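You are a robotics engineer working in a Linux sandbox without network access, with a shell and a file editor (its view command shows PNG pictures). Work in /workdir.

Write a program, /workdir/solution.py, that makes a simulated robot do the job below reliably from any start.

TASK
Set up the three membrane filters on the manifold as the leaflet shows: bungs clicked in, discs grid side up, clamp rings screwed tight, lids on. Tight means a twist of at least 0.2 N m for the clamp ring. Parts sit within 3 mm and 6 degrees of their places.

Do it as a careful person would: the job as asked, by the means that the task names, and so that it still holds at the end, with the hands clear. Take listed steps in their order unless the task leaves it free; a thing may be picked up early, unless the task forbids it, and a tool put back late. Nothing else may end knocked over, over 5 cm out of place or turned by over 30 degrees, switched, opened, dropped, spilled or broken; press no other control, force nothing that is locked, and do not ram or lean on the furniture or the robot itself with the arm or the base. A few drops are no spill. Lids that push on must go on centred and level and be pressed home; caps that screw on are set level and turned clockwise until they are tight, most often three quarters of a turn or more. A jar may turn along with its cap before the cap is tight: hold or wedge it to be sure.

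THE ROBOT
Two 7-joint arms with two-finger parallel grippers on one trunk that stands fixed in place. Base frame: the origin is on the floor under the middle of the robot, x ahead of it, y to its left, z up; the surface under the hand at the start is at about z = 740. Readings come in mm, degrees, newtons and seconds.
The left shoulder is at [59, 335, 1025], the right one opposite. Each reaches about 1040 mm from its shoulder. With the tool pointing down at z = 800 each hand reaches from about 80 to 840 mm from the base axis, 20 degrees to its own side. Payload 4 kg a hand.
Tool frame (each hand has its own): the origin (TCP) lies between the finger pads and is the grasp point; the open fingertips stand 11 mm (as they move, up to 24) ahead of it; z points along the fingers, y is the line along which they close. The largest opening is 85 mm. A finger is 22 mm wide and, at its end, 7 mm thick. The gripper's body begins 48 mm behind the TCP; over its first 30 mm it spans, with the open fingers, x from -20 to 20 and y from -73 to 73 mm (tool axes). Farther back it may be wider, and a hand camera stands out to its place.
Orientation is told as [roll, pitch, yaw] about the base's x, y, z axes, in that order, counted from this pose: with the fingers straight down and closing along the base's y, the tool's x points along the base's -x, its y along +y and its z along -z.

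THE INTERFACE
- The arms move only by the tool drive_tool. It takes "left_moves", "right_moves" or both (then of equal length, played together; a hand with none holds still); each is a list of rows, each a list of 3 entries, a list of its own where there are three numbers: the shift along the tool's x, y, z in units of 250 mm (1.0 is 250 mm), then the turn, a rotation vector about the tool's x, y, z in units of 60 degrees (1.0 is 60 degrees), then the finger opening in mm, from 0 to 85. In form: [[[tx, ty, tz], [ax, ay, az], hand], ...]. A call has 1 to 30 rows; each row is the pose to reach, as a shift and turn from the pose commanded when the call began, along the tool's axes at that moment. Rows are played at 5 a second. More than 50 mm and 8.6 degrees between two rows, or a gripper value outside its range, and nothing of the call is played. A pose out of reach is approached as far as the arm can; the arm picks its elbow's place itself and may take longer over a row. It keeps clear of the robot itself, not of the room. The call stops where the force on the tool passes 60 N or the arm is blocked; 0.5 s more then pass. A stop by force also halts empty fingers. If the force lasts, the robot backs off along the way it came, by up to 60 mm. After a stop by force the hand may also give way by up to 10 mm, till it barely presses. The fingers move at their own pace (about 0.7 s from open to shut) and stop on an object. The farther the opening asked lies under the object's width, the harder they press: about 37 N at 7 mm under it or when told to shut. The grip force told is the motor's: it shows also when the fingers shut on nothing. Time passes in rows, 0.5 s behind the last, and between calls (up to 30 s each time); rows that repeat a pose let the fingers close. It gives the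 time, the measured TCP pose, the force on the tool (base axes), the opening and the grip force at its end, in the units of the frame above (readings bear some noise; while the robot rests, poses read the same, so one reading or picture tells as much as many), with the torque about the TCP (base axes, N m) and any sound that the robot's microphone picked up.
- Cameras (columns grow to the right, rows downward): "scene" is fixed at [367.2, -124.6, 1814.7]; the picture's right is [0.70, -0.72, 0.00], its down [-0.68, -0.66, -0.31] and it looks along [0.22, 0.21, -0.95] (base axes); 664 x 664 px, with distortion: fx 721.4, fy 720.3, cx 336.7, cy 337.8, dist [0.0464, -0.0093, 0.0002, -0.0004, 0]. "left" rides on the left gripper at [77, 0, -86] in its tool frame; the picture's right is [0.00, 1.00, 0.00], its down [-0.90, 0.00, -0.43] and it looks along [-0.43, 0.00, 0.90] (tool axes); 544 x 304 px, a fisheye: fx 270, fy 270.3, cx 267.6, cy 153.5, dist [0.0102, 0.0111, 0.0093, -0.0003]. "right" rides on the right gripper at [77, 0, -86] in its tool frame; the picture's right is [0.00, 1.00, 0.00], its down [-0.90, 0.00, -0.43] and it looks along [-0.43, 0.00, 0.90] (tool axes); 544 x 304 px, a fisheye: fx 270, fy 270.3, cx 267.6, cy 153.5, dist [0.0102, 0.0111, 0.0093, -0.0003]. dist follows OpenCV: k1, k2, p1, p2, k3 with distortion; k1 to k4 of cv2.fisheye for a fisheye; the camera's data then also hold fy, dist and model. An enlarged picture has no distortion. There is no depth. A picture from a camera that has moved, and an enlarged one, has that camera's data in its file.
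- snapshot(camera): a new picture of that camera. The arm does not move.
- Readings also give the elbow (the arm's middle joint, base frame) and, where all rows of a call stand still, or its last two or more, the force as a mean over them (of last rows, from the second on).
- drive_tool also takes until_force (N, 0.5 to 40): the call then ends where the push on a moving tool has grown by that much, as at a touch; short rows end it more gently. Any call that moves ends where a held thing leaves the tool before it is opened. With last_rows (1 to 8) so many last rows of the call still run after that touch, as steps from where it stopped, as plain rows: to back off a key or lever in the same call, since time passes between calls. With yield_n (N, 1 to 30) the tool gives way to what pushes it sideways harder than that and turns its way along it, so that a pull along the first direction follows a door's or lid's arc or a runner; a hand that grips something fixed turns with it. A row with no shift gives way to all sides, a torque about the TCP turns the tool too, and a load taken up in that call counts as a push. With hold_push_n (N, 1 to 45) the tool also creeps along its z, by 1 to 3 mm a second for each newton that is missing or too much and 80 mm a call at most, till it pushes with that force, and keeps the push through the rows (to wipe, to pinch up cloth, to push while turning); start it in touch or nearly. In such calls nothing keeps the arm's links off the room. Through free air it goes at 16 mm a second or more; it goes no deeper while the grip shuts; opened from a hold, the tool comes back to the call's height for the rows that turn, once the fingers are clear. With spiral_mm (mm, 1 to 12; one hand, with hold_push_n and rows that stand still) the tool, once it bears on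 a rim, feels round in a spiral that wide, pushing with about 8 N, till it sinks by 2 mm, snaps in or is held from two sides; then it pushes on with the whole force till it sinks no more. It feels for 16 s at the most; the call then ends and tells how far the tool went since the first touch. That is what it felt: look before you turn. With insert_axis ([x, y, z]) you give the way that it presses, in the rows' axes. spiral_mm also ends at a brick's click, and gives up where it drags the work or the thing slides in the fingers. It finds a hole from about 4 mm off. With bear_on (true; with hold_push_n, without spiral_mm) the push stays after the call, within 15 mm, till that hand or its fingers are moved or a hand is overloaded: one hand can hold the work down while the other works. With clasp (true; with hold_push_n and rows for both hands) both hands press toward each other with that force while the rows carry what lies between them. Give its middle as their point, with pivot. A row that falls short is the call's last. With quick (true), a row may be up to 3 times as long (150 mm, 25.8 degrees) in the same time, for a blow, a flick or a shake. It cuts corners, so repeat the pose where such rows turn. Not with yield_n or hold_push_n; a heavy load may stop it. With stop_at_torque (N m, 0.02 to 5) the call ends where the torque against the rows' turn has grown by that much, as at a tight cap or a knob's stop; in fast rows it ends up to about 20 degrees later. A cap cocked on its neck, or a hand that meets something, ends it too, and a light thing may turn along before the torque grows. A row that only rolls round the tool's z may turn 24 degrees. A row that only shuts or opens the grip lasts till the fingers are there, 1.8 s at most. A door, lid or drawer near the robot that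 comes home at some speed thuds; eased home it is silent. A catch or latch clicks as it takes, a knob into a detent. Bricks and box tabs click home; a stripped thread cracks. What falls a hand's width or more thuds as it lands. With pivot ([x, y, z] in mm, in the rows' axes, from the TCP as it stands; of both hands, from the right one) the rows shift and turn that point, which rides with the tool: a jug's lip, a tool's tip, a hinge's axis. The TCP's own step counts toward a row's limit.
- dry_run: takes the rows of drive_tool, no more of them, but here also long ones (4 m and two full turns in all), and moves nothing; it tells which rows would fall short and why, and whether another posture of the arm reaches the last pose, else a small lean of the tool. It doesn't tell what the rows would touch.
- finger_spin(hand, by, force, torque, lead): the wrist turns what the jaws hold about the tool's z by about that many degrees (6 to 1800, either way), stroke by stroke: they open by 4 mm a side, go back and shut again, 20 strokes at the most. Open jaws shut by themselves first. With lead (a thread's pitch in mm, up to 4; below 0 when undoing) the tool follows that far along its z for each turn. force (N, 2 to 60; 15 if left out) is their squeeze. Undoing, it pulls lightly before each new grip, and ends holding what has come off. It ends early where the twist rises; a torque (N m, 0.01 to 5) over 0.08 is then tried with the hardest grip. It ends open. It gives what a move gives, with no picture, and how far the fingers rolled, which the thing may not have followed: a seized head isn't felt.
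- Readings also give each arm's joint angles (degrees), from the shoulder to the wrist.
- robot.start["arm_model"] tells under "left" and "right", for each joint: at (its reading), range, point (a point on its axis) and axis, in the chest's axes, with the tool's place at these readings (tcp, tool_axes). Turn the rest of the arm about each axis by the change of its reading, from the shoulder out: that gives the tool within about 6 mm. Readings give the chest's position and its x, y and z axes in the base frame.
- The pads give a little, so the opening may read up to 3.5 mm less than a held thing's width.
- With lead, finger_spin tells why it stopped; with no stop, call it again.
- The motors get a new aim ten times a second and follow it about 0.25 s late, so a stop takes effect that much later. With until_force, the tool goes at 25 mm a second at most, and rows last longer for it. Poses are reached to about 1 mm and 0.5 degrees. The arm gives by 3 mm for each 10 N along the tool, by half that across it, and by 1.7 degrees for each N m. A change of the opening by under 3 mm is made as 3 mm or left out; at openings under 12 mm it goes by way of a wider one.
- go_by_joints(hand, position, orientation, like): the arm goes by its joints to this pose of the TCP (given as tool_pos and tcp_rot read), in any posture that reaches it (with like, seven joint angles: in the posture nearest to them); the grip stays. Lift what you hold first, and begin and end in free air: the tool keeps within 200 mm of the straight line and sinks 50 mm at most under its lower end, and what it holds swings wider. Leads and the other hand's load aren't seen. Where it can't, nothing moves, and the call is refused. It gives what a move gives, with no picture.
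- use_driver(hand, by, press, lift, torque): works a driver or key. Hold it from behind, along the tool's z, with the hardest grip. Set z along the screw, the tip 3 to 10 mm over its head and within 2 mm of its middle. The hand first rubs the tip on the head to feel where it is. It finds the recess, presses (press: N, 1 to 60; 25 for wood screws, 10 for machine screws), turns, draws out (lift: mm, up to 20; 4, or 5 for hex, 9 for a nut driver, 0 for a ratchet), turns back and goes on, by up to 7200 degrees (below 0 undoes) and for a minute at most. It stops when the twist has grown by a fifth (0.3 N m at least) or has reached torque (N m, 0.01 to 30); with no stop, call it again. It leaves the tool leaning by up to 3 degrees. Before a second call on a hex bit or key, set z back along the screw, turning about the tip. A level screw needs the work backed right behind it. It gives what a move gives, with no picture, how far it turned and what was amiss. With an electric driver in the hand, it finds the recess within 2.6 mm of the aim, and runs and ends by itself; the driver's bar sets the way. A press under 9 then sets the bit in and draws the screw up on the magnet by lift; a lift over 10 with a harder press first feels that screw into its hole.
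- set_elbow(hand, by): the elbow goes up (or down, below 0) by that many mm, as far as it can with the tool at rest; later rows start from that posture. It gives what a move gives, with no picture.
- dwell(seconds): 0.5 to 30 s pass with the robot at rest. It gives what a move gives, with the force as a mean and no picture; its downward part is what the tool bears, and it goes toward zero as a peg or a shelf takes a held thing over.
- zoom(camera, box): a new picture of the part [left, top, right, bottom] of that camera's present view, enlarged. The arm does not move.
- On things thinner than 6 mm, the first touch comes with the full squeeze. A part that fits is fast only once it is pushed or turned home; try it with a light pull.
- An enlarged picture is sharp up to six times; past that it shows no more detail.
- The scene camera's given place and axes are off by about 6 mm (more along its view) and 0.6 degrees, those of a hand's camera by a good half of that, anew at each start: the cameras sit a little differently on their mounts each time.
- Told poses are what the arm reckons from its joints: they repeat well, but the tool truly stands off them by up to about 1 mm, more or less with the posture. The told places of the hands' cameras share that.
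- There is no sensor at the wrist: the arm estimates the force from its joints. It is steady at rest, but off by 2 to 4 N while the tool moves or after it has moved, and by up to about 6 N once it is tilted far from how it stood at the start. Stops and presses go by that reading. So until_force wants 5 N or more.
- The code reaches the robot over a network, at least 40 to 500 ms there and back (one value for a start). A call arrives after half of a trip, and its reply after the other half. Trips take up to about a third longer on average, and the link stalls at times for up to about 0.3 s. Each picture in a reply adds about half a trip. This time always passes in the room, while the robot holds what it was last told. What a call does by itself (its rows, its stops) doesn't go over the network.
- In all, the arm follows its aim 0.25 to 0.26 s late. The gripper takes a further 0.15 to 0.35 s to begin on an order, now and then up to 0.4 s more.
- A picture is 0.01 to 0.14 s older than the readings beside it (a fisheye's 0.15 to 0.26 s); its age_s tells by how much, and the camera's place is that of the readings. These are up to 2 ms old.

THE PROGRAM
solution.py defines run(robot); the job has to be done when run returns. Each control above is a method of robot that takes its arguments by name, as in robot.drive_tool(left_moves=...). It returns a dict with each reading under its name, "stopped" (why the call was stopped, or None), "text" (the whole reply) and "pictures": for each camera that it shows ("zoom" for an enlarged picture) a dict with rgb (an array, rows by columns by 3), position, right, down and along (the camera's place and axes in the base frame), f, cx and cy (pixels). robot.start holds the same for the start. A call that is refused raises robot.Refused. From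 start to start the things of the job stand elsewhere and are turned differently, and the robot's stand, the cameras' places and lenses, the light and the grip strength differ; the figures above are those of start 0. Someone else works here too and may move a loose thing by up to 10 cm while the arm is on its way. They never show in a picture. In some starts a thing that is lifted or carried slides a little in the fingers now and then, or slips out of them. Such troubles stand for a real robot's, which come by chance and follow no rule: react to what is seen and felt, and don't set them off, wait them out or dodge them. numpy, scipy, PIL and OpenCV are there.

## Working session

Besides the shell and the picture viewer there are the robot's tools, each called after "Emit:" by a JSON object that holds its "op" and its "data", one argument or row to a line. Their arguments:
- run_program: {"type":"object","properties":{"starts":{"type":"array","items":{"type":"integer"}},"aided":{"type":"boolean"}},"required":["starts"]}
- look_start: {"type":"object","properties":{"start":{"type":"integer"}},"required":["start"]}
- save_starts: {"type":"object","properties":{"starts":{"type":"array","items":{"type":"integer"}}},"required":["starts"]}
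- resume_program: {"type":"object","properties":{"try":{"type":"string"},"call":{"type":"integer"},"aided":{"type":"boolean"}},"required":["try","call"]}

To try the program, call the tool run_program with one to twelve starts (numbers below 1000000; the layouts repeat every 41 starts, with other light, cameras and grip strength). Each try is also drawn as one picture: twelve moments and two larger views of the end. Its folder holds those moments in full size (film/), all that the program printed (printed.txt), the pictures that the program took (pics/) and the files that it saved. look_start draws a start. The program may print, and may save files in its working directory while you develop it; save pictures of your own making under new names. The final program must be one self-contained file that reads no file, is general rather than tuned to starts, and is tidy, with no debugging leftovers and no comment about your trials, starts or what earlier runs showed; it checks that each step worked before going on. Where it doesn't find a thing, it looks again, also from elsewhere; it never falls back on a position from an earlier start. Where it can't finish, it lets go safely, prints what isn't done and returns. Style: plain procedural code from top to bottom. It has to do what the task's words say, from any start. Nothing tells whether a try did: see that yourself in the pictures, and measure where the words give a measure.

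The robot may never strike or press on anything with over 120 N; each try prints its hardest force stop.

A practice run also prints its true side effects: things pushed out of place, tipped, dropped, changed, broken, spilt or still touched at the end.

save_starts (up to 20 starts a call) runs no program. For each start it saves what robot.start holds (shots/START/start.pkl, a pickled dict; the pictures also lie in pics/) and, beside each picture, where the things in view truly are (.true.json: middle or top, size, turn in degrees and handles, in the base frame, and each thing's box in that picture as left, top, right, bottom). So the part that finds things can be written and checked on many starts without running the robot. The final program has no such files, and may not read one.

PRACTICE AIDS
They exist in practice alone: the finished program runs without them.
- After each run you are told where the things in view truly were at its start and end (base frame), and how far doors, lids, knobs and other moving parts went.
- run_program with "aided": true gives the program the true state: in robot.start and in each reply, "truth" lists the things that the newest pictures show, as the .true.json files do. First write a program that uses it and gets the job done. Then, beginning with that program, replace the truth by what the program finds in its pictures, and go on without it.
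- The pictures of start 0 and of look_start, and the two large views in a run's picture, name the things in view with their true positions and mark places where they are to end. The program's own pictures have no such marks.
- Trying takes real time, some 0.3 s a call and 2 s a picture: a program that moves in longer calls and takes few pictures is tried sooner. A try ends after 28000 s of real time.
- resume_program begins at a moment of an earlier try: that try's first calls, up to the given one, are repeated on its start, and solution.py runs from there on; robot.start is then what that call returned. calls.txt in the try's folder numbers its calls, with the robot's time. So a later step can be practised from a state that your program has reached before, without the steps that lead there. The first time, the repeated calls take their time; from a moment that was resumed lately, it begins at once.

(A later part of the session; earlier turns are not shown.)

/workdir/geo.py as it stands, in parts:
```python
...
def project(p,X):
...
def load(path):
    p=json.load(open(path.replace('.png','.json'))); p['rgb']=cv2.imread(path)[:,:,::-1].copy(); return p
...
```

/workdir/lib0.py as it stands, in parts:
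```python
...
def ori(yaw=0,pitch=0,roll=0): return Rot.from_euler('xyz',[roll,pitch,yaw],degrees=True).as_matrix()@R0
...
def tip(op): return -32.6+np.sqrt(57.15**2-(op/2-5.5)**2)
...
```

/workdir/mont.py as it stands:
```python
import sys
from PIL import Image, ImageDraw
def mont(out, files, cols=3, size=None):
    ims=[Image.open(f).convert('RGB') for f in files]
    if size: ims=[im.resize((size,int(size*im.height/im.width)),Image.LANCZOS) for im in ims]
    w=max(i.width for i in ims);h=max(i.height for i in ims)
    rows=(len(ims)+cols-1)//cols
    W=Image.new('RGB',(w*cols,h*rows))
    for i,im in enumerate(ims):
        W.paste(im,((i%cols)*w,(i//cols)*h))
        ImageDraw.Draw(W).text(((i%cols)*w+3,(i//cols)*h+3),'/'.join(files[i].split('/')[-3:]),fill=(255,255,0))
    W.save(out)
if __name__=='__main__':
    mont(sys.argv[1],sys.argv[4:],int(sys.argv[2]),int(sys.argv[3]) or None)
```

Emit:
{"op": "run_program", "data": {
  "starts": [10],
  "aided": true
}}

```text
start 10: the program ran to its end; ended at 205 s after 169 calls; force stops 0; side effects: none; picture: runs/005_start10/film.png
truly, at the start (base frame, mm): filter manifold middle [570.0, 122.0, 774.0], turned -90.0 degrees; filter holder middle [625.0, 432.0, 769.0], turned 151.0 degrees; membrane disc middle [323.0, 340.0, 758.0], turned -90.0 degrees; filter funnel middle [405.0, 133.0, 772.0], turned -175.0 degrees; funnel lid middle [320.0, 122.0, 754.0], turned -180.0 degrees; filter holder middle [381.0, 514.0, 769.0], turned 113.0 degrees; membrane disc middle [395.0, 340.0, 758.0], turned -90.0 degrees; filter funnel middle [474.0, -50.0, 772.0], turned -25.0 degrees; funnel lid middle [474.0, 248.0, 754.0], turned -130.0 degrees; filter holder middle [300.0, 505.0,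 769.0], turned 117.0 degrees; membrane disc middle [467.0, 340.0, 758.0], turned -90.0 degrees; filter funnel middle [509.0, -154.0, 772.0], turned -98.0 degrees; funnel lid middle [475.0, 166.0, 754.0], turned -10.0 degrees; rubber bung middle [317.0, 248.0, 753.0], turned 73.0 degrees; clamp ring middle [380.0, -2.0, 750.0], turned -84.0 degrees; rubber bung middle [403.0, 203.0, 753.0], turned 163.0 degrees
truly, at the end (base frame, mm): filter manifold middle [570.0, 122.0, 774.0], turned -90.0 degrees; filter holder middle [624.0, 434.0, 769.0], turned 147.0 degrees; membrane disc middle [323.0, 340.0, 758.0], turned -90.0 degrees; filter funnel middle [568.0, 217.0, 810.0], turned 179.0 degrees; funnel lid middle [320.0, 122.0, 754.0], turned -180.0 degrees; filter holder middle [381.0, 514.0, 769.0], turned 113.0 degrees; membrane disc middle [395.0, 340.0, 758.0], turned -90.0 degrees; filter funnel middle [474.0, -50.0, 772.0], turned -25.0 degrees; funnel lid middle [474.0, 248.0, 754.0], turned -130.0 degrees; filter holder middle [300.0, 505.0, 769.0], turned 117.0 degrees; membrane disc middle [436.0, 342.0, 753.0], turned -99.0 degrees; filter funnel middle [509.0, -154.0, 772.0], turned -98.0 degrees; funnel lid middle [475.0, 166.0, 754.0], turned -10.0 degrees; rubber bung middle [317.0, 248.0, 753.0], turned 73.0 degrees; clamp ring middle [380.0, -2.0, 750.0], turned -84.0 degrees; rubber bung middle [570.0, 217.0, 808.0], turned 163.0 degrees
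ts allow a turn about the tool's z of: [140.0, -300.0]"]
 0 t 187.0 [570.3, 217.5, 923.2] [0.0, 0.0, 90.1] F [0.2, 0.6, 0.3] T [-0.16, 0.11, 0.11] op 43.2 56.3 ["left joints allow a turn about the tool's z of: [140.0, -300.0]"]
 1 t 188.0 [570.3, 217.5, 923.1] [-0.1, 0.0, 90.1] F [0.1, 0.6, 0.2] T [-0.15, 0.11, 0.11] op 43.2 56.3 ["left joints allow a turn about the tool's z of: [140.0, -300.0]"]
 2 t 189.0 [570.1, 217.3, 921.4] [0.0, 0.0, 90.1] F [0.5, 0.8, 0.2] T [-0.2, 0.15, 0.08] op 43.2 56.6 ["left joints allow a turn about the tool's z of: [140.0, -300.0]"]
 3 t 190.1 [570.1, 217.4, 920.2] [0.0, 0.0, 90.1] F [0.1, 2.0, 0.0] T [-0.39, 0.08, 0.1] op 43.2 56.7 ["left joints allow a turn about the tool's z of: [140.0, -300.0]"]
 4 t 191.1 [570.1, 217.3, 920.0] [-0.1, 0.0, 90.1] F [0.1, 1.9, 0.0] T [-0.38, 0.09, 0.1] op 43.2 56.4 ["left joints allow a turn about the tool's z of: [140.0, -300.0]"]
 5 t 192.2 [570.2, 217.2, 918.6] [0.0, 0.0, 90.1] F [-0.6, 1.5, 0.5] T [-0.27, -0.03, 0.11] op 43.2 56.4 ["left joints allow a turn about the tool's z of: [140.0, -300.0]"]
 6 t 193.2 [570.2, 217.3, 917.2] [0.0, 0.0, 90.1] F [0.3, 0.8, 0.2] T [-0.21, 0.17, 0.1] op 43.2 55.9 ["left joints allow a turn about the tool's z of: [140.0, -300.0]"]
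 7 t 194.2 [570.3, 217.3, 917.1] [0.0, 0.0, 90.1] F [0.2, 0.9, 0.1] T [-0.23, 0.16, 0.1] op 43.2 56.1 ["left joints allow a turn about the tool's z of: [140.0, -300.0]"]
 8 t 195.3 [570.0, 217.4, 915.4] [0.0, 0.0, 90.1] F [-0.6, 1.0, -0.3] T [-0.31, 0.01, 0.13] op 43.2 56.9 ["left joints allow a turn about the tool's z of: [140.0, -300.0]"]
 9 t 196.3 [570.1, 217.4, 914.2] [0.0, 0.0, 90.1] F [-0.1, 0.4, 1.1] T [-0.19, 0.1, 0.12] op 43.2 56.8 ["left joints allow a turn about the tool's z of: [140.0, -300.0]"]
 10 t 197.4 [570.1, 217.3, 914.0] [0.0, 0.0, 90.1] F [-0.2, 0.4, 1.1] T [-0.2, 0.08, 0.12] op 43.2 56.3 ["left joints allow a turn about the tool's z of: [140.0, -300.0]"]
 11 t 198.5 [570.2, 217.3, 912.3] [0.0, 0.0, 90.1] F [0.0, 0.7, 0.0] T [-0.25, 0.16, 0.17] op 43.2 56.2 ["left joints allow a turn about the tool's z of: [140.0, -300.0]"]
open t 200.4 [570.3, 217.3, 912.7] [-0.1, 0.0, 89.6] F [-0.4, 1.2, 1.4] T [-0.35, 0.16, 0.16] op 56.4 0.1 ["left joints allow a turn about the tool's z of: [140.0, -300.0]"]
   truth [('filter manifold', [570.0, 122.0, 774.0], -90.0, 0, [740.0, 808.0]), ('filter funnel', [568.0, 217.0, 810.0], 179.0, 3, [777.0, 843.0]), ('rubber bung', [570.0, 217.0, 808.0], 163.0, 0, [795.0, 821.0])]
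```

```bash
cd /workdir; cat $(ls -d runs/* | tail -1)/printed.txt | cut -c1-330
```

```text
want [ 350 -400 1050] [  0.   0. -90.] [-13.9  -0.6   0.  106.5   0.   74.1 103.9]
 t 3.2 right [349.2, -400.5, 1050.4] [0.3, 0.2, -89.9] F [-1.0, -1.0, 1.7] T [0.35, -0.12, 0.05] op 85.2 0.1 q [-7.3, -1.0, 6.8, 106.8, -0.1, 73.9, 104.2] el [52.9, -335.0, 1446.2] stop None
want [403 203 980] [ 0.  0. 90.] [ 20.1  12.1   0.  105.8  -0.   62.2  69.9]
 t 15.2 left [403.2, 203.0, 980.0] [0.1, 0.1, 89.8] F [0.0, 0.7, 0.5] T [-0.23, 0.21, 0.04] op 85.2 0.1 q [20.8, 12.1, 0.9, 105.8, -0.4, 62.2, 70.5] el [143.8, 304.0, 1436.0] stop None
hover t 17.9 [402.5, 202.3, 849.9] [-0.1, 0.1, 89.9] F [-0.3, 0.5, 1.4] T [-0.17, 0.21, 0.1] op 50.4 0.0 ["left joints allow a turn about the tool's z of: [170.0, -310.0]"]
down t 21.1 [403.5, 203.1, 780.7] [0.1, 0.0, 89.9] F [0.2, 0.3, 0.7] T [-0.09, 0.09, 0.11] op 50.4 0.1 ["left joints allow a turn about the tool's z of: [170.0, -310.0]"]
grip t 23.2 [403.4, 203.1, 781.2] [0.0, 0.0, 89.9] F [0.0, 1.2, 1.9] T [-0.25, 0.11, 0.14] op 28.4 57.9 ["left joints allow a turn about the tool's z of: [170.0, -310.0]"]
lift t 25.6 [402.5, 202.5, 979.6] [0.1, 0.0, 89.9] F [-0.2, 1.1, 0.1] T [-0.31, 0.03, 0.02] op 28.4 57.9 ["left joints allow a turn about the tool's z of: [110.0, -320.0]"]
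want [570 217 980] [ 0.  0. 90.] [12.4 31.9  0.  75.3 -0.  72.9 77.6]
 t 28.5 left [570.3, 217.3, 979.6] [0.1, 0.0, 89.9] F [-1.1, 1.2, -0.1] T [-0.35, -0.13, 0.01] op 28.4 57.4 q [11.8, 32.0, -0.9, 75.2, 0.5, 72.9, 77.4] el [278.9, 290.1, 1382.0] stop None
over t 31.8 [569.9, 217.0, 851.8] [0.1, 0.0, 90.3] F [0.1, 1.4, -0.4] T [-0.25, -0.06, -0.06] op 28.4 57.6 ["left joints allow a turn about the tool's z of: [140.0, -300.0]"]
 0 t 33.3 [570.3, 216.7, 851.0] [0.0, 0.0, 90.3] F [-0.5, 0.8, 0.2] T [-0.24, -0.17, -0.04] op 28.4 57.8 ["left joints allow a turn about the tool's z of: [140.0, -300.0]"]
 1 t 34.4 [570.0, 216.8, 850.0] [0.0, 0.0, 90.3] F [-0.9, 0.0, -0.3] T [-0.09, -0.15, -0.01] op 28.4 58.0 ["left joints allow a turn about the tool's z of: [140.0, -300.0]"]
 2 t 35.4 [569.9, 216.7, 848.9] [0.0, 0.0, 90.3] F [-0.2, 0.8, 0.9] T [-0.19, -0.04, -0.01] op 28.4 57.7 ["left joints allow a turn about the tool's z of: [140.0, -300.0]"]
 3 t 36.5 [570.2, 216.7, 847.7] [0.0, 0.0, 90.3] F [-0.1, 1.1, 0.6] T [-0.25, 0.01, -0.02] op 28.4 57.4 ["left joints allow a turn about the tool's z of: [140.0, -300.0]"]
 4 t 37.5 [570.2, 217.0, 846.6] [0.0, 0.0, 90.3] F [0.8, 0.9, 0.9] T [-0.16, 0.07, 0.0] op 28.4 57.7 ["left joints allow a turn about the tool's z of: [140.0, -300.0]"]
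 5 t 38.5 [570.0, 216.8, 845.6] [0.0, 0.0, 90.3] F [0.0, 1.4, 0.6] T [-0.25, -0.05, 0.03] op 28.4 58.0 ["left joints allow a turn about the tool's z of: [140.0, -300.0]"]
 6 t 39.6 [570.2, 216.5, 844.6] [0.0, 0.0, 90.3] F [-0.2, 0.9, 0.8] T [-0.25, -0.05, 0.05] op 28.4 58.6 ["left joints allow a turn about the tool's z of: [140.0, -300.0]"]
 7 t 40.6 [570.0, 216.9, 843.4] [0.0, 0.0, 90.3] F [1.0, 1.0, 1.7] T [-0.27, 0.13, -0.01] op 28.4 57.7 ["left joints allow a turn about the tool's z of: [140.0, -300.0]"]
 8 t 41.7 [570.0, 216.8, 842.4] [0.0, 0.0, 90.3] F [-0.1, 1.3, 1.9] T [-0.32, -0.08, 0.03] op 28.4 57.1 ["left joints allow a turn about the tool's z of: [140.0, -300.0]"]
 9 t 42.7 [570.1, 216.7, 841.4] [0.0, 0.0, 90.3] F [1.3, 1.6, 1.1] T [-0.4, 0.08, 0.06] op 28.4 57.8 ["left joints allow a turn about the tool's z of: [140.0, -300.0]"]
 10 t 43.9 [570.1, 216.8, 840.6] [0.0, 0.0, 90.3] F [-0.3, 1.3, 1.1] T [-0.3, -0.14, 0.11] op 34.8 57.5 ["left joints allow a turn about the tool's z of: [140.0, -300.0]"]
 11 t 45.0 [570.1, 216.8, 840.6] [0.0, 0.0, 90.3] F [-0.2, 1.3, 1.4] T [-0.3, -0.13, 0.11] op 34.8 57.8 ["left joints allow a turn about the tool's z of: [140.0, -300.0]"]
 12 t 46.0 [569.8, 216.8, 839.2] [0.0, 0.0, 90.3] F [-0.1, 0.4, 0.0] T [-0.23, -0.09, 0.07] op 34.8 58.6 ["left joints allow a turn about the tool's z of: [140.0, -300.0]"]
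 13 t 47.0 [570.1, 217.0, 838.2] [0.0, 0.0, 90.3] F [-0.4, 1.4, 0.6] T [-0.38, -0.17, 0.06] op 34.8 58.2 ["left joints allow a turn about the tool's z of: [140.0, -300.0]"]
 14 t 48.1 [570.0, 216.7, 836.9] [0.0, 0.0, 90.3] F [0.4, 0.4, 0.2] T [-0.27, -0.07, 0.05] op 34.8 58.0 ["left joints allow a turn about the tool's z of: [140.0, -300.0]"]
 15 t 49.1 [570.0, 216.8, 836.0] [0.0, 0.0, 90.3] F [1.0, 0.6, 1.0] T [-0.28, 0.14, 0.07] op 34.8 57.8 ["left joints allow a turn about the tool's z of: [140.0, -300.0]"]
 16 t 50.1 [570.2, 216.8, 836.0] [0.0, 0.0, 90.3] F [0.7, 0.4, 3.5] T [-0.24, 0.13, 0.05] op 34.8 57.9 ["left joints allow a turn about the tool's z of: [140.0, -300.0]"]
 17 t 51.2 [570.2, 216.7, 836.0] [0.0, 0.0, 90.3] F [0.3, 0.6, 5.6] T [-0.23, 0.15, 0.05] op 34.8 57.6 ["left joints allow a turn about the tool's z of: [140.0, -300.0]"]
 18 t 52.3 [570.4, 216.7, 836.0] [-0.1, 0.0, 90.4] F [-0.2, 0.6, 7.2] T [-0.24, 0.17, 0.05] op 34.8 57.4 ["left joints allow a turn about the tool's z of: [140.0, -300.0]"]
 19 t 53.3 [570.5, 216.7, 836.0] [0.0, 0.0, 90.3] F [-1.0, 1.0, 9.2] T [-0.23, 0.2, 0.05] op 34.8 57.7 ["left joints allow a turn about the tool's z of: [140.0, -300.0]"]
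 20 t 54.4 [570.5, 216.7, 835.9] [0.0, 0.0, 90.3] F [-1.6, 1.1, 10.8] T [-0.24, 0.21, 0.04] op 34.8 57.5 ["left joints allow a turn about the tool's z of: [140.0, -300.0]"]
 21 t 55.4 [570.5, 216.7, 835.9] [0.0, 0.0, 90.4] F [-2.3, 1.2, 12.7] T [-0.22, 0.23, 0.04] op 34.8 58.4 ["left joints allow a turn about the tool's z of: [140.0, -300.0]"]
 22 t 56.4 [570.5, 216.8, 835.9] [0.0, 0.0, 90.4] F [-2.8, 1.2, 14.2] T [-0.21, 0.24, 0.05] op 34.8 57.1 ["left joints allow a turn about the tool's z of: [140.0, -300.0]"]
 23 t 57.5 [570.5, 216.8, 835.9] [0.0, 0.0, 90.5] F [-3.6, 1.4, 15.9] T [-0.23, 0.26, 0.05] op 34.8 57.5 ["left joints allow a turn about the tool's z of: [140.0, -300.0]"]
 24 t 58.5 [570.5, 216.8, 835.9] [0.0, 0.0, 90.5] F [-4.0, 1.4, 17.7] T [-0.21, 0.29, 0.06] op 34.8 58.0 ["left joints allow a turn about the tool's z of: [140.0, -300.0]"]
 25 t 59.5 [570.5, 216.8, 835.9] [0.0, 0.0, 90.5] F [-4.6, 1.7, 19.5] T [-0.21, 0.3, 0.04] op 34.8 57.4 ["left joints allow a turn about the tool's z of: [140.0, -300.0]"]
 26 t 60.6 [570.5, 216.8, 835.8] [0.0, 0.0, 90.5] F [-5.1, 1.8, 21.2] T [-0.2, 0.34, 0.04] op 34.8 58.2 ["left joints allow a turn about the tool's z of: [140.0, -300.0]"]
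 27 t 61.6 [570.5, 216.8, 835.8] [0.0, 0.0, 90.5] F [-5.6, 2.0, 22.9] T [-0.21, 0.36, 0.05] op 34.8 57.8 ["left joints allow a turn about the tool's z of: [140.0, -300.0]"]
 28 t 62.7 [570.5, 216.8, 835.8] [-0.1, 0.0, 90.5] F [-6.2, 2.0, 24.6] T [-0.19, 0.38, 0.05] op 34.8 57.7 ["left joints allow a turn about the tool's z of: [140.0, -300.0]"]
 29 t 63.7 [570.5, 216.8, 835.8] [-0.1, 0.0, 90.5] F [-6.8, 2.3, 26.4] T [-0.2, 0.4, 0.05] op 34.8 57.7 ["left joints allow a turn about the tool's z of: [140.0, -300.0]"]
 30 t 64.8 [570.5, 216.8, 835.8] [-0.1, 0.0, 90.5] F [-7.3, 2.5, 28.1] T [-0.21, 0.43, 0.05] op 34.8 57.8 ["left joints allow a turn about the tool's z of: [140.0, -300.0]"]
 31 t 65.8 [570.5, 216.8, 835.8] [-0.1, 0.0, 90.5] F [-8.0, 2.6, 29.9] T [-0.18, 0.43, 0.05] op 34.8 57.8 ["left joints allow a turn about the tool's z of: [140.0, -300.0]"]
open t 68.6 [570.5, 216.8, 835.9] [0.0, 0.0, 90.4] F [1.3, 0.2, 0.3] T [-0.17, 0.21, 0.0] op 48.4 0.1 ["left joints allow a turn about the tool's z of: [140.0, -300.0]"]
   truth [('filter manifold', [570.0, 122.0, 774.0], -90.0, 0, [740.0, 808.0]), ('rubber bung', [571.0, 217.0, 808.0], 163.0, 0, [795.0, 821.0])]
want [625 432 980] [ 0.  0. 90.] [-10.3  39.2   0.   62.1  -0.   78.7 100.4]
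 t 76.0 left [624.7, 432.4, 979.8] [0.1, 0.2, 89.9] F [-0.3, -0.5, 1.3] T [-0.06, -0.08, 0.13] op 48.4 0.0 q [-11.1, 39.4, -1.2, 61.9, 0.6, 78.9, 100.2] el [320.9, 386.9, 1350.0] stop None
hover t 78.5 [624.3, 432.2, 876.2] [0.2, 0.1, 90.3] F [1.2, 0.6, 0.6] T [-0.17, 0.18, -0.02] op 66.4 0.0 ["left joints allow a turn about the tool's z of: [110.0, -310.0]"]
down t 81.7 [624.6, 432.2, 807.8] [0.1, 0.0, 89.7] F [0.6, 1.5, 0.8] T [-0.39, 0.28, 0.13] op 66.4 0.0 ["left joints allow a turn about the tool's z of: [110.0, -320.0]"]
grip t 84.5 [624.7, 432.0, 807.6] [-0.3, 0.1, 89.7] F [0.6, 1.2, 2.1] T [-0.36, 0.27, 0.08] op 49.6 57.3 ["left joints allow a turn about the tool's z of: [110.0, -320.0]"]
lift t 86.3 [625.7, 431.1, 937.6] [0.2, -0.2, 90.2] F [0.1, 1.5, 1.3] T [-0.34, -0.01, 0.08] op 8.8 2.1 ["left joints allow a turn about the tool's z of: [100.0, -310.0]", 'stopped in row 5 (left hand): the held thing left the tool; the commanded pose is now the measured one']
want [570 217 980] [ 0.  0. 90.] [12.4 31.9  0.  75.3 -0.  72.9 77.6]
 t 89.3 left [569.5, 216.8, 980.5] [0.1, -0.2, 90.2] F [0.2, 1.6, 0.1] T [-0.32, 0.35, -0.03] op 0.0 41.7 q [12.3, 31.9, -0.3, 75.2, 0.3, 73.1, 77.2] el [278.0, 288.0, 1382.0] stop None
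over t 92.2 [570.6, 217.0, 890.8] [-0.2, -0.1, 90.2] F [-0.2, 0.4, 0.9] T [-0.24, 0.13, 0.08] op 0.0 41.6 ["left joints allow a turn about the tool's z of: [140.0, -300.0]"]
 0 t 93.7 [570.2, 216.6, 889.7] [-0.2, -0.1, 90.1] F [-0.8, 1.0, 0.9] T [-0.26, 0.07, 0.1] op 0.0 41.5 ["left joints allow a turn about the tool's z of: [140.0, -300.0]"]
 1 t 94.8 [570.1, 216.8, 888.6] [-0.2, -0.1, 90.1] F [-0.6, 0.3, 0.2] T [-0.17, 0.05, 0.1] op 0.0 41.3 ["left joints allow a turn about the tool's z of: [140.0, -300.0]"]
 2 t 95.8 [570.2, 216.6, 886.6] [-0.2, -0.1, 90.1] F [0.7, 1.5, 1.2] T [-0.31, 0.24, 0.1] op 0.0 41.5 ["left joints allow a turn about the tool's z of: [140.0, -300.0]"]
 3 t 96.9 [570.2, 216.7, 885.7] [-0.2, -0.1, 90.1] F [0.2, 1.2, 1.6] T [-0.27, 0.16, 0.13] op 0.0 41.2 ["left joints allow a turn about the tool's z of: [140.0, -300.0]"]
 4 t 97.9 [570.1, 216.8, 883.5] [-0.2, -0.1, 90.1] F [0.9, 2.4, -0.2] T [-0.43, 0.23, 0.16] op 0.0 41.3 ["left joints allow a turn about the tool's z of: [140.0, -300.0]"]
 5 t 98.9 [570.3, 216.8, 882.7] [-0.2, -0.1, 90.1] F [0.4, 0.8, 0.8] T [-0.21, 0.12, 0.16] op 0.0 41.6 ["left joints allow a turn about the tool's z of: [140.0, -300.0]"]
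 6 t 99.9 [570.3, 216.7, 880.1] [-0.2, -0.1, 90.1] F [-0.2, 0.2, 1.6] T [-0.15, 0.05, 0.26] op 0.0 41.4 ["left joints allow a turn about the tool's z of: [140.0, -300.0]"]
 7 t 101.0 [570.1, 216.8, 879.5] [-0.2, -0.1, 90.1] F [0.0, 0.4, 1.3] T [-0.21, 0.05, 0.25] op 0.0 41.3 ["left joints allow a turn about the tool's z of: [140.0, -300.0]"]
 8 t 102.0 [570.1, 216.8, 877.1] [-0.1, -0.1, 90.1] F [-0.3, 1.5, 1.0] T [-0.3, 0.01, 0.21] op 0.0 41.8 ["left joints allow a turn about the tool's z of: [140.0, -300.0]"]
 9 t 103.1 [570.1, 216.6, 876.7] [-0.2, -0.1, 90.1] F [0.9, 0.6, 0.6] T [-0.19, 0.15, 0.23] op 0.0 41.7 ["left joints allow a turn about the tool's z of: [140.0, -300.0]"]
 10 t 104.1 [570.0, 216.8, 874.2] [-0.2, -0.1, 90.1] F [0.7, 0.8, 0.1] T [-0.2, 0.09, 0.16] op 0.0 41.2 ["left joints allow a turn about the tool's z of: [140.0, -300.0]"]
 11 t 105.2 [570.0, 216.8, 873.7] [-0.2, -0.1, 90.1] F [0.6, 1.4, 0.0] T [-0.28, 0.09, 0.19] op 0.0 41.4 ["left joints allow a turn about the tool's z of: [140.0, -300.0]"]
 12 t 106.3 [570.5, 216.8, 871.6] [-0.2, -0.1, 90.1] F [-0.2, 1.5, 0.8] T [-0.23, -0.05, 0.13] op 0.0 41.1 ["left joints allow a turn about the tool's z of: [140.0, -300.0]"]
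 13 t 107.3 [570.1, 216.7, 870.3] [-0.2, -0.1, 90.1] F [-0.2, 0.9, 1.0] T [-0.13, -0.07, 0.14] op 0.0 41.1 ["left joints allow a turn about the tool's z of: [140.0, -300.0]"]
 14 t 108.4 [570.3, 216.7, 868.7] [-0.2, -0.1, 90.1] F [-0.4, 1.8, -0.3] T [-0.29, -0.05, 0.16] op 0.0 41.6 ["left joints allow a turn about the tool's z of: [140.0, -300.0]"]
 15 t 109.4 [570.2, 216.6, 867.2] [-0.2, -0.1, 90.1] F [0.0, 2.2, 0.5] T [-0.36, 0.0, 0.14] op 0.0 41.5 ["left joints allow a turn about the tool's z of: [140.0, -300.0]"]
 16 t 110.5 [570.2, 217.0, 865.6] [-0.2, -0.1, 90.1] F [-0.1, 0.3, 0.9] T [-0.05, -0.05, 0.1] op 0.0 41.0 ["left joints allow a turn about the tool's z of: [140.0, -300.0]"]
 17 t 111.5 [569.9, 217.0, 864.3] [-0.2, -0.1, 90.1] F [0.9, 0.6, 1.7] T [-0.14, 0.1, 0.06] op 0.0 40.8 ["left joints allow a turn about the tool's z of: [140.0, -300.0]"]
 18 t 112.6 [569.8, 216.9, 863.1] [-0.2, -0.1, 90.1] F [1.0, 1.2, 1.4] T [-0.21, 0.13, 0.06] op 0.0 41.1 ["left joints allow a turn about the tool's z of: [140.0, -300.0]"]
 19 t 113.6 [569.9, 216.9, 861.1] [-0.2, -0.1, 90.1] F [0.3, 0.9, 1.1] T [-0.18, -0.02, 0.03] op 0.0 41.4 ["left joints allow a turn about the tool's z of: [140.0, -300.0]"]
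 20 t 114.7 [570.0, 216.8, 860.1] [-0.2, -0.1, 90.1] F [0.6, 0.9, 1.3] T [-0.21, 0.06, 0.09] op 0.0 41.7 ["left joints allow a turn about the tool's z of: [140.0, -300.0]"]
 21 t 115.7 [570.3, 216.6, 857.5] [-0.2, -0.1, 90.1] F [-0.3, 0.9, 0.6] T [-0.26, 0.06, 0.02] op 0.0 41.1 ["left joints allow a turn about the tool's z of: [140.0, -300.0]"]
 22 t 116.7 [570.3, 216.7, 856.8] [-0.2, -0.1, 90.1] F [0.3, 2.0, 0.5] T [-0.44, 0.17, 0.03] op 0.0 41.7 ["left joints allow a turn about the tool's z of: [140.0, -300.0]"]
 23 t 117.8 [570.1, 216.7, 855.5] [-0.2, -0.1, 90.1] F [0.2, 0.9, 1.6] T [-0.29, 0.12, 0.04] op 0.0 41.2 ["left joints allow a turn about the tool's z of: [140.0, -300.0]"]
 24 t 118.8 [570.3, 216.7, 853.3] [-0.2, -0.1, 90.1] F [-0.4, 0.8, 1.3] T [-0.2, 0.1, 0.1] op 0.0 41.1 ["left joints allow a turn about the tool's z of: [140.0, -300.0]"]
 25 t 119.9 [570.4, 216.7, 852.5] [-0.2, -0.1, 90.1] F [0.1, 0.5, 0.4] T [-0.13, 0.13, 0.06] op 0.0 41.2 ["left joints allow a turn about the tool's z of: [140.0, -300.0]"]
 26 t 120.9 [570.5, 216.8, 850.7] [-0.2, -0.1, 90.1] F [-0.1, 1.1, -0.4] T [-0.26, 0.07, 0.09] op 0.0 41.4 ["left joints allow a turn about the tool's z of: [140.0, -300.0]"]
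 27 t 122.0 [570.3, 216.8, 849.4] [-0.2, -0.1, 90.1] F [0.4, 0.6, 1.6] T [-0.17, 0.18, 0.12] op 0.0 41.0 ["left joints allow a turn about the tool's z of: [140.0, -300.0]"]
 28 t 123.0 [570.6, 216.4, 847.7] [-0.2, -0.1, 90.1] F [0.1, 1.9, 0.2] T [-0.37, 0.2, 0.11] op 0.0 41.5 ["left joints allow a turn about the tool's z of: [140.0, -300.0]"]
 29 t 124.1 [570.7, 216.7, 846.2] [-0.2, -0.1, 90.1] F [-0.3, 1.6, 1.0] T [-0.38, 0.19, 0.14] op 0.0 41.7 ["left joints allow a turn about the tool's z of: [140.0, -300.0]"]
open t 126.4 [570.7, 216.8, 846.3] [-0.2, -0.1, 90.1] F [-0.3, 1.5, 0.9] T [-0.38, 0.18, 0.14] op 63.6 0.2 ["left joints allow a turn about the tool's z of: [140.0, -300.0]"]
   truth [('filter manifold', [570.0, 122.0, 774.0], -90.0, 0, [740.0, 808.0]), ('rubber bung', [571.0, 217.0, 808.0], 163.0, 0, [795.0, 821.0])]
want [467 340 980] [ 0.  0. 90.] [-1.6 17.2  0.  98.7 -0.  64.1 91.6]
 t 133.2 left [467.1, 340.4, 980.0] [0.0, 0.0, 90.1] F [0.7, 0.9, 0.9] T [-0.32, 0.03, 0.05] op 63.6 0.0 q [-1.3, 17.2, 0.4, 98.7, -0.2, 64.1, 91.7] el [183.9, 338.0, 1427.0] stop None
hover t 135.8 [466.9, 339.3, 851.3] [0.0, 0.0, 90.1] F [-0.8, 1.8, 1.5] T [-0.41, -0.16, -0.04] op 53.6 0.0 ["left joints allow a turn about the tool's z of: [150.0, -330.0]"]
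down t 139.3 [467.0, 340.3, 781.1] [0.0, 0.0, 90.2] F [0.4, 0.7, 1.9] T [-0.29, -0.04, 0.06] op 53.6 0.0 ["left joints allow a turn about the tool's z of: [150.0, -330.0]"]
grip t 141.7 [467.4, 340.4, 781.0] [0.0, 0.0, 90.2] F [0.9, 1.5, 1.1] T [-0.49, 0.39, 0.14] op 0.0 46.8 ["left joints allow a turn about the tool's z of: [150.0, -330.0]", 'stopped in row 1 (left hand): the held thing left the tool; the commanded pose is now the measured one']
lift t 143.9 [466.7, 339.9, 980.6] [-0.1, 0.0, 90.2] F [-0.4, 0.8, -0.1] T [-0.21, 0.02, 0.04] op 0.0 46.9 ["left joints allow a turn about the tool's z of: [90.0, -330.0]"]
want [570 217 980] [ 0.  0. 90.] [12.4 31.9  0.  75.3 -0.  72.9 77.6]
 t 146.7 left [570.3, 216.8, 980.0] [0.0, 0.0, 90.2] F [-0.6, 1.7, 1.1] T [-0.49, -0.02, 0.01] op 0.0 46.3 q [12.0, 31.9, -0.5, 75.2, 0.3, 72.9, 77.2] el [278.9, 289.1, 1382.0] stop None
over t 149.6 [570.5, 216.7, 883.8] [0.1, 0.0, 90.2] F [0.1, 1.2, 1.2] T [-0.29, 0.02, -0.03] op 0.0 46.4 ["left joints allow a turn about the tool's z of: [140.0, -300.0]"]
 0 t 151.2 [570.4, 217.1, 882.5] [0.1, 0.0, 90.2] F [0.0, 0.9, 1.1] T [-0.22, 0.08, 0.01] op 0.0 46.6 ["left joints allow a turn about the tool's z of: [140.0, -300.0]"]
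 1 t 152.2 [570.4, 217.1, 881.5] [0.1, 0.0, 90.2] F [0.3, 2.1, 1.1] T [-0.42, 0.14, 0.01] op 0.0 46.1 ["left joints allow a turn about the tool's z of: [140.0, -300.0]"]
 2 t 153.3 [570.3, 217.1, 881.4] [0.1, 0.0, 90.2] F [0.3, 2.2, 1.3] T [-0.45, 0.14, 0.02] op 0.0 46.7 ["left joints allow a turn about the tool's z of: [140.0, -300.0]"]
 3 t 154.3 [570.3, 217.0, 880.6] [0.1, 0.0, 90.2] F [-0.3, 1.3, 1.7] T [-0.21, 0.05, 0.08] op 0.0 46.2 ["left joints allow a turn about the tool's z of: [140.0, -300.0]"]
 4 t 155.4 [570.6, 217.0, 878.4] [0.1, 0.0, 90.2] F [-0.2, 1.0, 0.9] T [-0.17, 0.03, 0.14] op 0.0 46.5 ["left joints allow a turn about the tool's z of: [140.0, -300.0]"]
 5 t 156.4 [570.4, 217.1, 877.8] [0.1, 0.0, 90.2] F [0.1, 1.7, 1.1] T [-0.3, 0.08, 0.15] op 0.0 46.8 ["left joints allow a turn about the tool's z of: [140.0, -300.0]"]
 6 t 157.5 [570.5, 216.8, 876.5] [0.1, 0.0, 90.2] F [-0.1, 0.7, 2.1] T [-0.19, 0.07, 0.16] op 0.0 46.7 ["left joints allow a turn about the tool's z of: [140.0, -300.0]"]
 7 t 158.5 [570.5, 216.8, 876.5] [0.1, 0.0, 90.2] F [-0.2, 0.7, 2.0] T [-0.19, 0.03, 0.16] op 0.0 46.2 ["left joints allow a turn about the tool's z of: [140.0, -300.0]"]
 8 t 159.6 [570.4, 216.8, 874.4] [0.1, 0.0, 90.2] F [-0.5, -0.4, 2.1] T [-0.05, 0.01, 0.16] op 0.0 46.2 ["left joints allow a turn about the tool's z of: [140.0, -300.0]"]
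 9 t 160.6 [570.3, 216.9, 873.6] [0.1, 0.0, 90.2] F [0.2, 0.8, 0.6] T [-0.18, 0.11, 0.17] op 0.0 46.4 ["left joints allow a turn about the tool's z of: [140.0, -300.0]"]
open t 163.1 [570.3, 216.9, 873.6] [0.1, 0.0, 90.2] F [0.2, 1.0, 0.6] T [-0.19, 0.14, 0.17] op 52.4 0.1 ["left joints allow a turn about the tool's z of: [140.0, -300.0]"]
   truth [('filter manifold', [570.0, 122.0, 774.0], -90.0, 0, [740.0, 808.0]), ('rubber bung', [571.0, 217.0, 808.0], 163.0, 0, [795.0, 821.0])]
want [405 133 980] [ 0.  0. 90.] [ 29.6  16.    0.  100.4  -0.   63.6  60.5]
 t 169.7 left [404.8, 132.9, 979.8] [-0.1, 0.0, 90.1] F [0.1, 1.2, 0.3] T [-0.2, 0.02, 0.03] op 52.4 0.0 q [27.8, 16.0, -2.3, 100.5, 0.8, 63.5, 59.5] el [165.0, 281.1, 1429.1] stop None
hover t 172.2 [404.8, 134.0, 873.7] [0.1, 0.0, 89.7] F [-0.8, 1.8, 1.5] T [-0.37, -0.07, 0.16] op 58.4 0.0 ["left joints allow a turn about the tool's z of: [180.0, -300.0]"]
down t 175.4 [405.3, 133.6, 805.9] [0.2, -0.1, 90.1] F [0.1, 0.9, 1.1] T [-0.28, -0.11, 0.0] op 58.4 0.0 ["left joints allow a turn about the tool's z of: [180.0, -300.0]"]
grip t 178.1 [405.3, 133.4, 805.6] [0.2, -0.1, 90.1] F [0.1, 1.8, 3.1] T [-0.37, -0.07, 0.0] op 43.2 56.2 ["left joints allow a turn about the tool's z of: [180.0, -300.0]"]
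lift t 180.1 [404.9, 133.9, 980.1] [0.0, 0.0, 90.1] F [1.1, 1.4, -0.1] T [-0.39, 0.1, 0.03] op 43.2 56.6 ["left joints allow a turn about the tool's z of: [180.0, -300.0]"]
want [570 217 980] [ 0.  0. 90.] [12.4 31.9  0.  75.3 -0.  72.9 77.6]
 t 182.9 left [570.6, 217.5, 979.5] [0.0, 0.0, 90.1] F [0.3, 1.0, 0.2] T [-0.34, 0.04, 0.03] op 43.2 56.3 q [11.9, 31.9, -0.5, 75.3, 0.3, 72.8, 77.4] el [278.9, 289.0, 1382.0] stop None
over t 185.4 [570.2, 217.1, 924.6] [0.0, 0.0, 90.1] F [-0.7, 1.6, 0.1] T [-0.25, -0.04, 0.1] op 43.2 56.8 ["left joints allow a turn about the tool's z of: [140.0, -300.0]"]
 0 t 187.0 [570.3, 217.5, 923.2] [0.0, 0.0, 90.1] F [0.2, 0.6, 0.3] T [-0.16, 0.11, 0.11] op 43.2 56.3 ["left joints allow a turn about the tool's z of: [140.0, -300.0]"]
 1 t 188.0 [570.3, 217.5, 923.1] [-0.1, 0.0, 90.1] F [0.1, 0.6, 0.2] T [-0.15, 0.11, 0.11] op 43.2 56.3 ["left joints allow a turn about the tool's z of: [140.0, -300.0]"]
 2 t 189.0 [570.1, 217.3, 921.4] [0.0, 0.0, 90.1] F [0.5, 0.8, 0.2] T [-0.2, 0.15, 0.08] op 43.2 56.6 ["left joints allow a turn about the tool's z of: [140.0, -300.0]"]
 3 t 190.1 [570.1, 217.4, 920.2] [0.0, 0.0, 90.1] F [0.1, 2.0, 0.0] T [-0.39, 0.08, 0.1] op 43.2 56.7 ["left joints allow a turn about the tool's z of: [140.0, -300.0]"]
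 4 t 191.1 [570.1, 217.3, 920.0] [-0.1, 0.0, 90.1] F [0.1, 1.9, 0.0] T [-0.38, 0.09, 0.1] op 43.2 56.4 ["left joints allow a turn about the tool's z of: [140.0, -300.0]"]
 5 t 192.2 [570.2, 217.2, 918.6] [0.0, 0.0, 90.1] F [-0.6, 1.5, 0.5] T [-0.27, -0.03, 0.11] op 43.2 56.4 ["left joints allow a turn about the tool's z of: [140.0, -300.0]"]
 6 t 193.2 [570.2, 217.3, 917.2] [0.0, 0.0, 90.1] F [0.3, 0.8, 0.2] T [-0.21, 0.17, 0.1] op 43.2 55.9 ["left joints allow a turn about the tool's z of: [140.0, -300.0]"]
 7 t 194.2 [570.3, 217.3, 917.1] [0.0, 0.0, 90.1] F [0.2, 0.9, 0.1] T [-0.23, 0.16, 0.1] op 43.2 56.1 ["left joints allow a turn about the tool's z of: [140.0, -300.0]"]
 8 t 195.3 [570.0, 217.4, 915.4] [0.0, 0.0, 90.1] F [-0.6, 1.0, -0.3] T [-0.31, 0.01, 0.13] op 43.2 56.9 ["left joints allow a turn about the tool's z of: [140.0, -300.0]"]
 9 t 196.3 [570.1, 217.4, 914.2] [0.0, 0.0, 90.1] F [-0.1, 0.4, 1.1] T [-0.19, 0.1, 0.12] op 43.2 56.8 ["left joints allow a turn about the tool's z of: [140.0, -300.0]"]
 10 t 197.4 [570.1, 217.3, 914.0] [0.0, 0.0, 90.1] F [-0.2, 0.4, 1.1] T [-0.2, 0.08, 0.12] op 43.2 56.3 ["left joints allow a turn about the tool's z of: [140.0, -300.0]"]
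 11 t 198.5 [570.2, 217.3, 912.3] [0.0, 0.0, 90.1] F [0.0, 0.7, 0.0] T [-0.25, 0.16, 0.17] op 43.2 56.2 ["left joints allow a turn about the tool's z of: [140.0, -300.0]"]
open t 200.4 [570.3, 217.3, 912.7] [-0.1, 0.0, 89.6] F [-0.4, 1.2, 1.4] T [-0.35, 0.16, 0.16] op 56.4 0.1 ["left joints allow a turn about the tool's z of: [140.0, -300.0]"]
   truth [('filter manifold', [570.0, 122.0, 774.0], -90.0, 0, [740.0, 808.0]), ('filter funnel', [568.0, 217.0, 810.0], 179.0, 3, [777.0, 843.0]), ('rubber bung', [570.0, 217.0, 808.0], 163.0, 0, [795.0, 821.0])]
```

```bash
cd /workdir; P=runs/005_start10/pics; ls $P/*zoom.png | wc -l; python3 mont.py m1.png 6 330 $(ls $P/*zoom.png)
```

```text
24
```

View /workdir/m1.png

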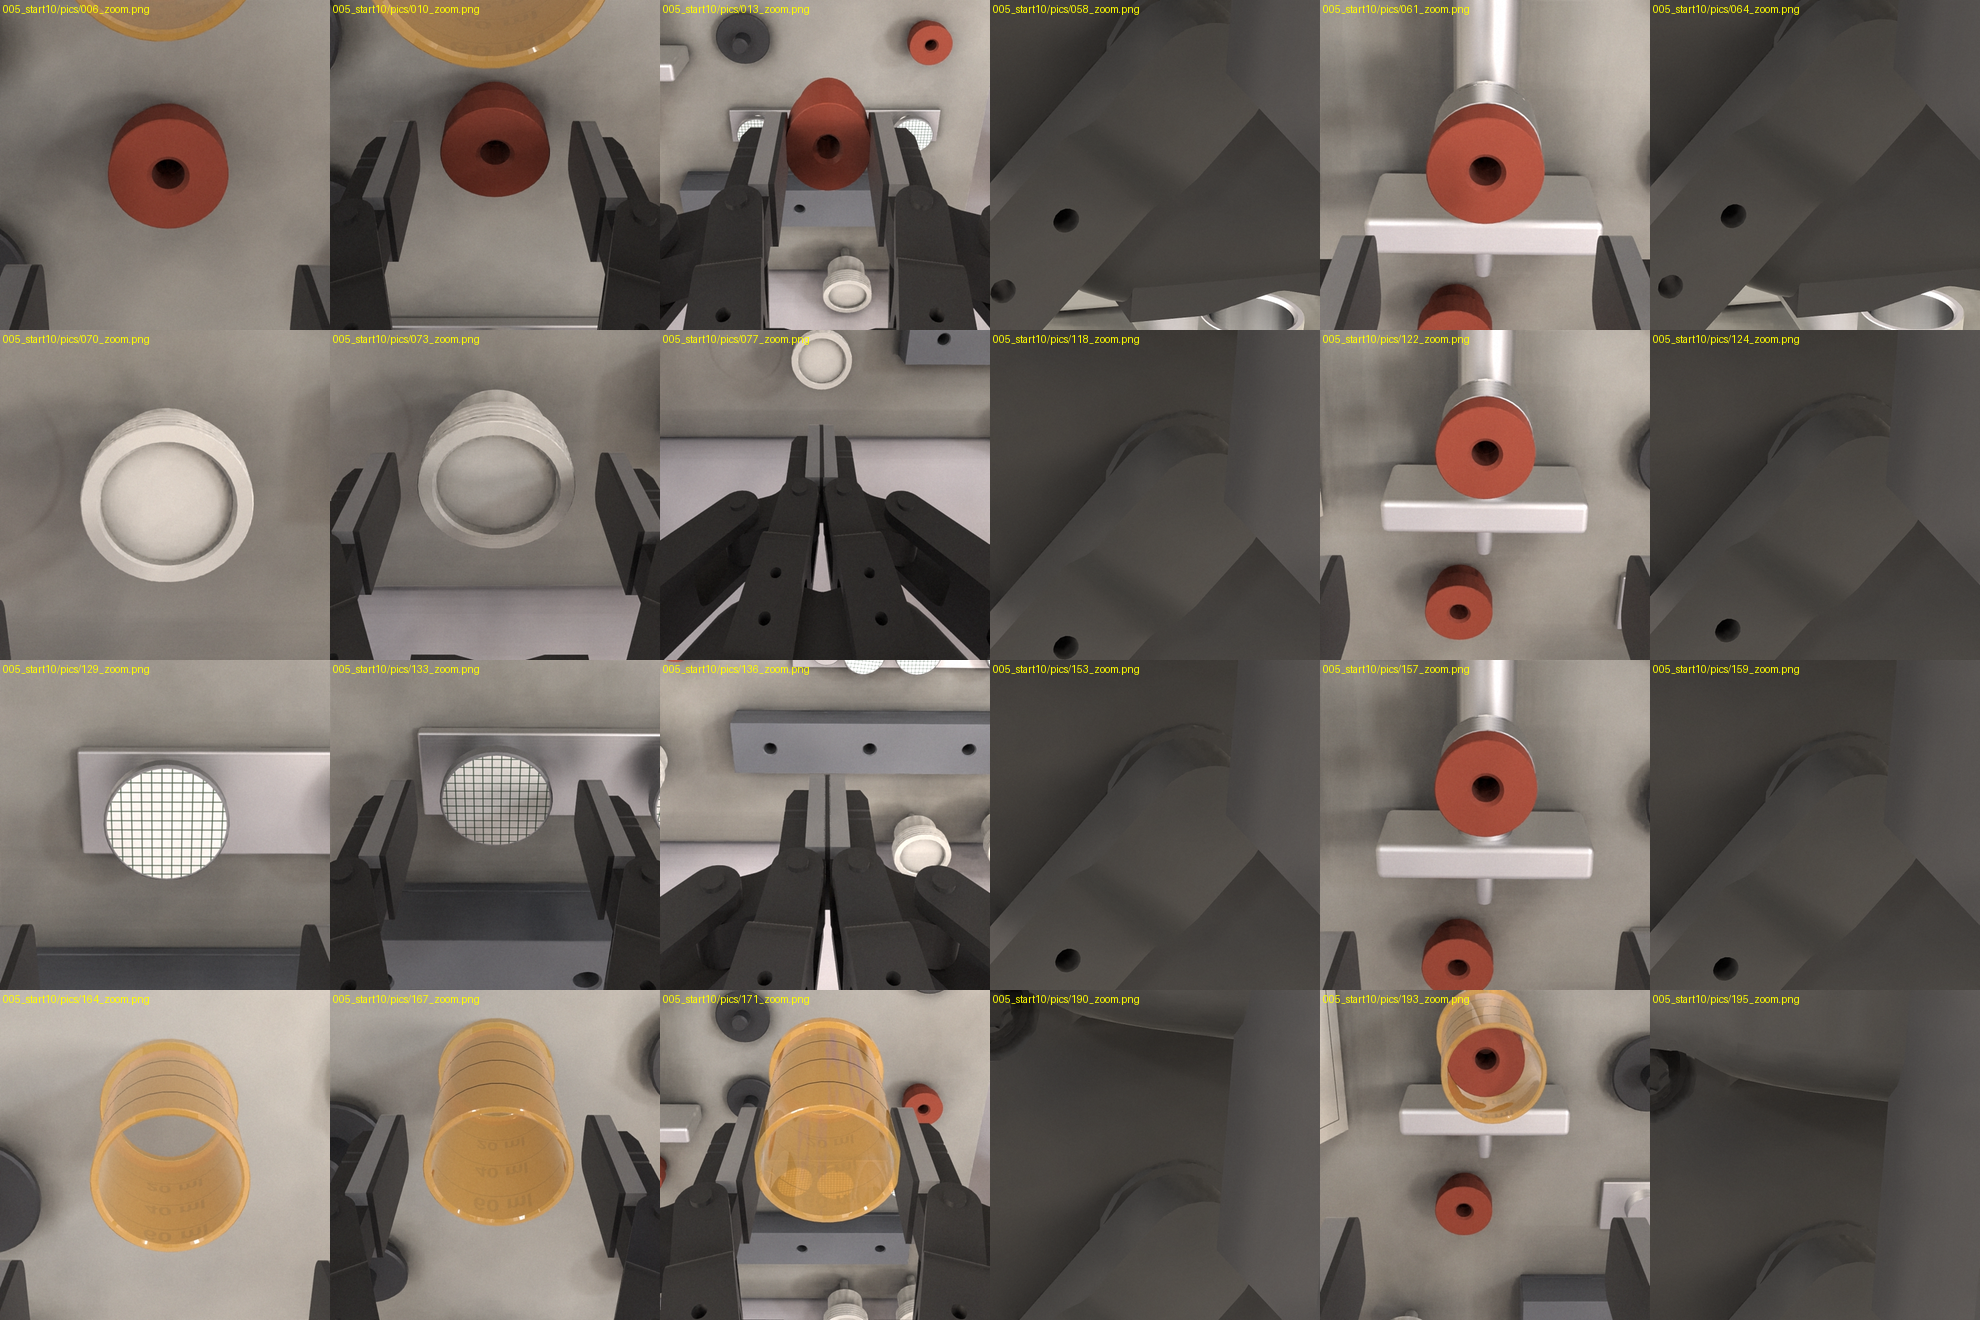

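```bash
cd /workdir; python3 - <<'E'
from geo import *
exec(open('lib0.py').read())
P='runs/005_start10/pics/'
out=[]
for n,tcp,op,c,r in (('073',[624.6,432.2,807.8],66.4,[625,432,798],25),('133',[467,340.3,781.1],53.6,[467,340,761],19),('136',[466.7,339.9,980.6],0,None,0)):
    p=load(P+n+'_zoom.png'); im=(255*(p['rgb']/255.)**0.6).astype(np.uint8); R=ori(90)
    for s in (-1,1):
        pts=np.array([[11,s*op/2,tip(op)],[-11,s*op/2,tip(op)],[-11,s*op/2,tip(op)-37.5],[11,s*op/2,tip(op)-37.5]])@R.T+tcp
        cv2.polylines(im,[project(p,pts).round().astype(np.int32)],True,(0,255,0),1)
    if c:
        a=np.linspace(0,6.283,60); cv2.polylines(im,[project(p,np.array(c)+r*np.c_[np.cos(a),np.sin(a),0*a]).round().astype(np.int32)],True,(255,0,0),1)
    out.append(im); print((p['position']-np.array(tcp))@R)
cv2.imwrite('m1.png',np.hstack(out)[:,:,::-1])
E
```

```text
[ 77.3   0.7 -86.9]
[ 77.2   0.1 -87. ]
[ 77.1  -0.2 -87.1]
```

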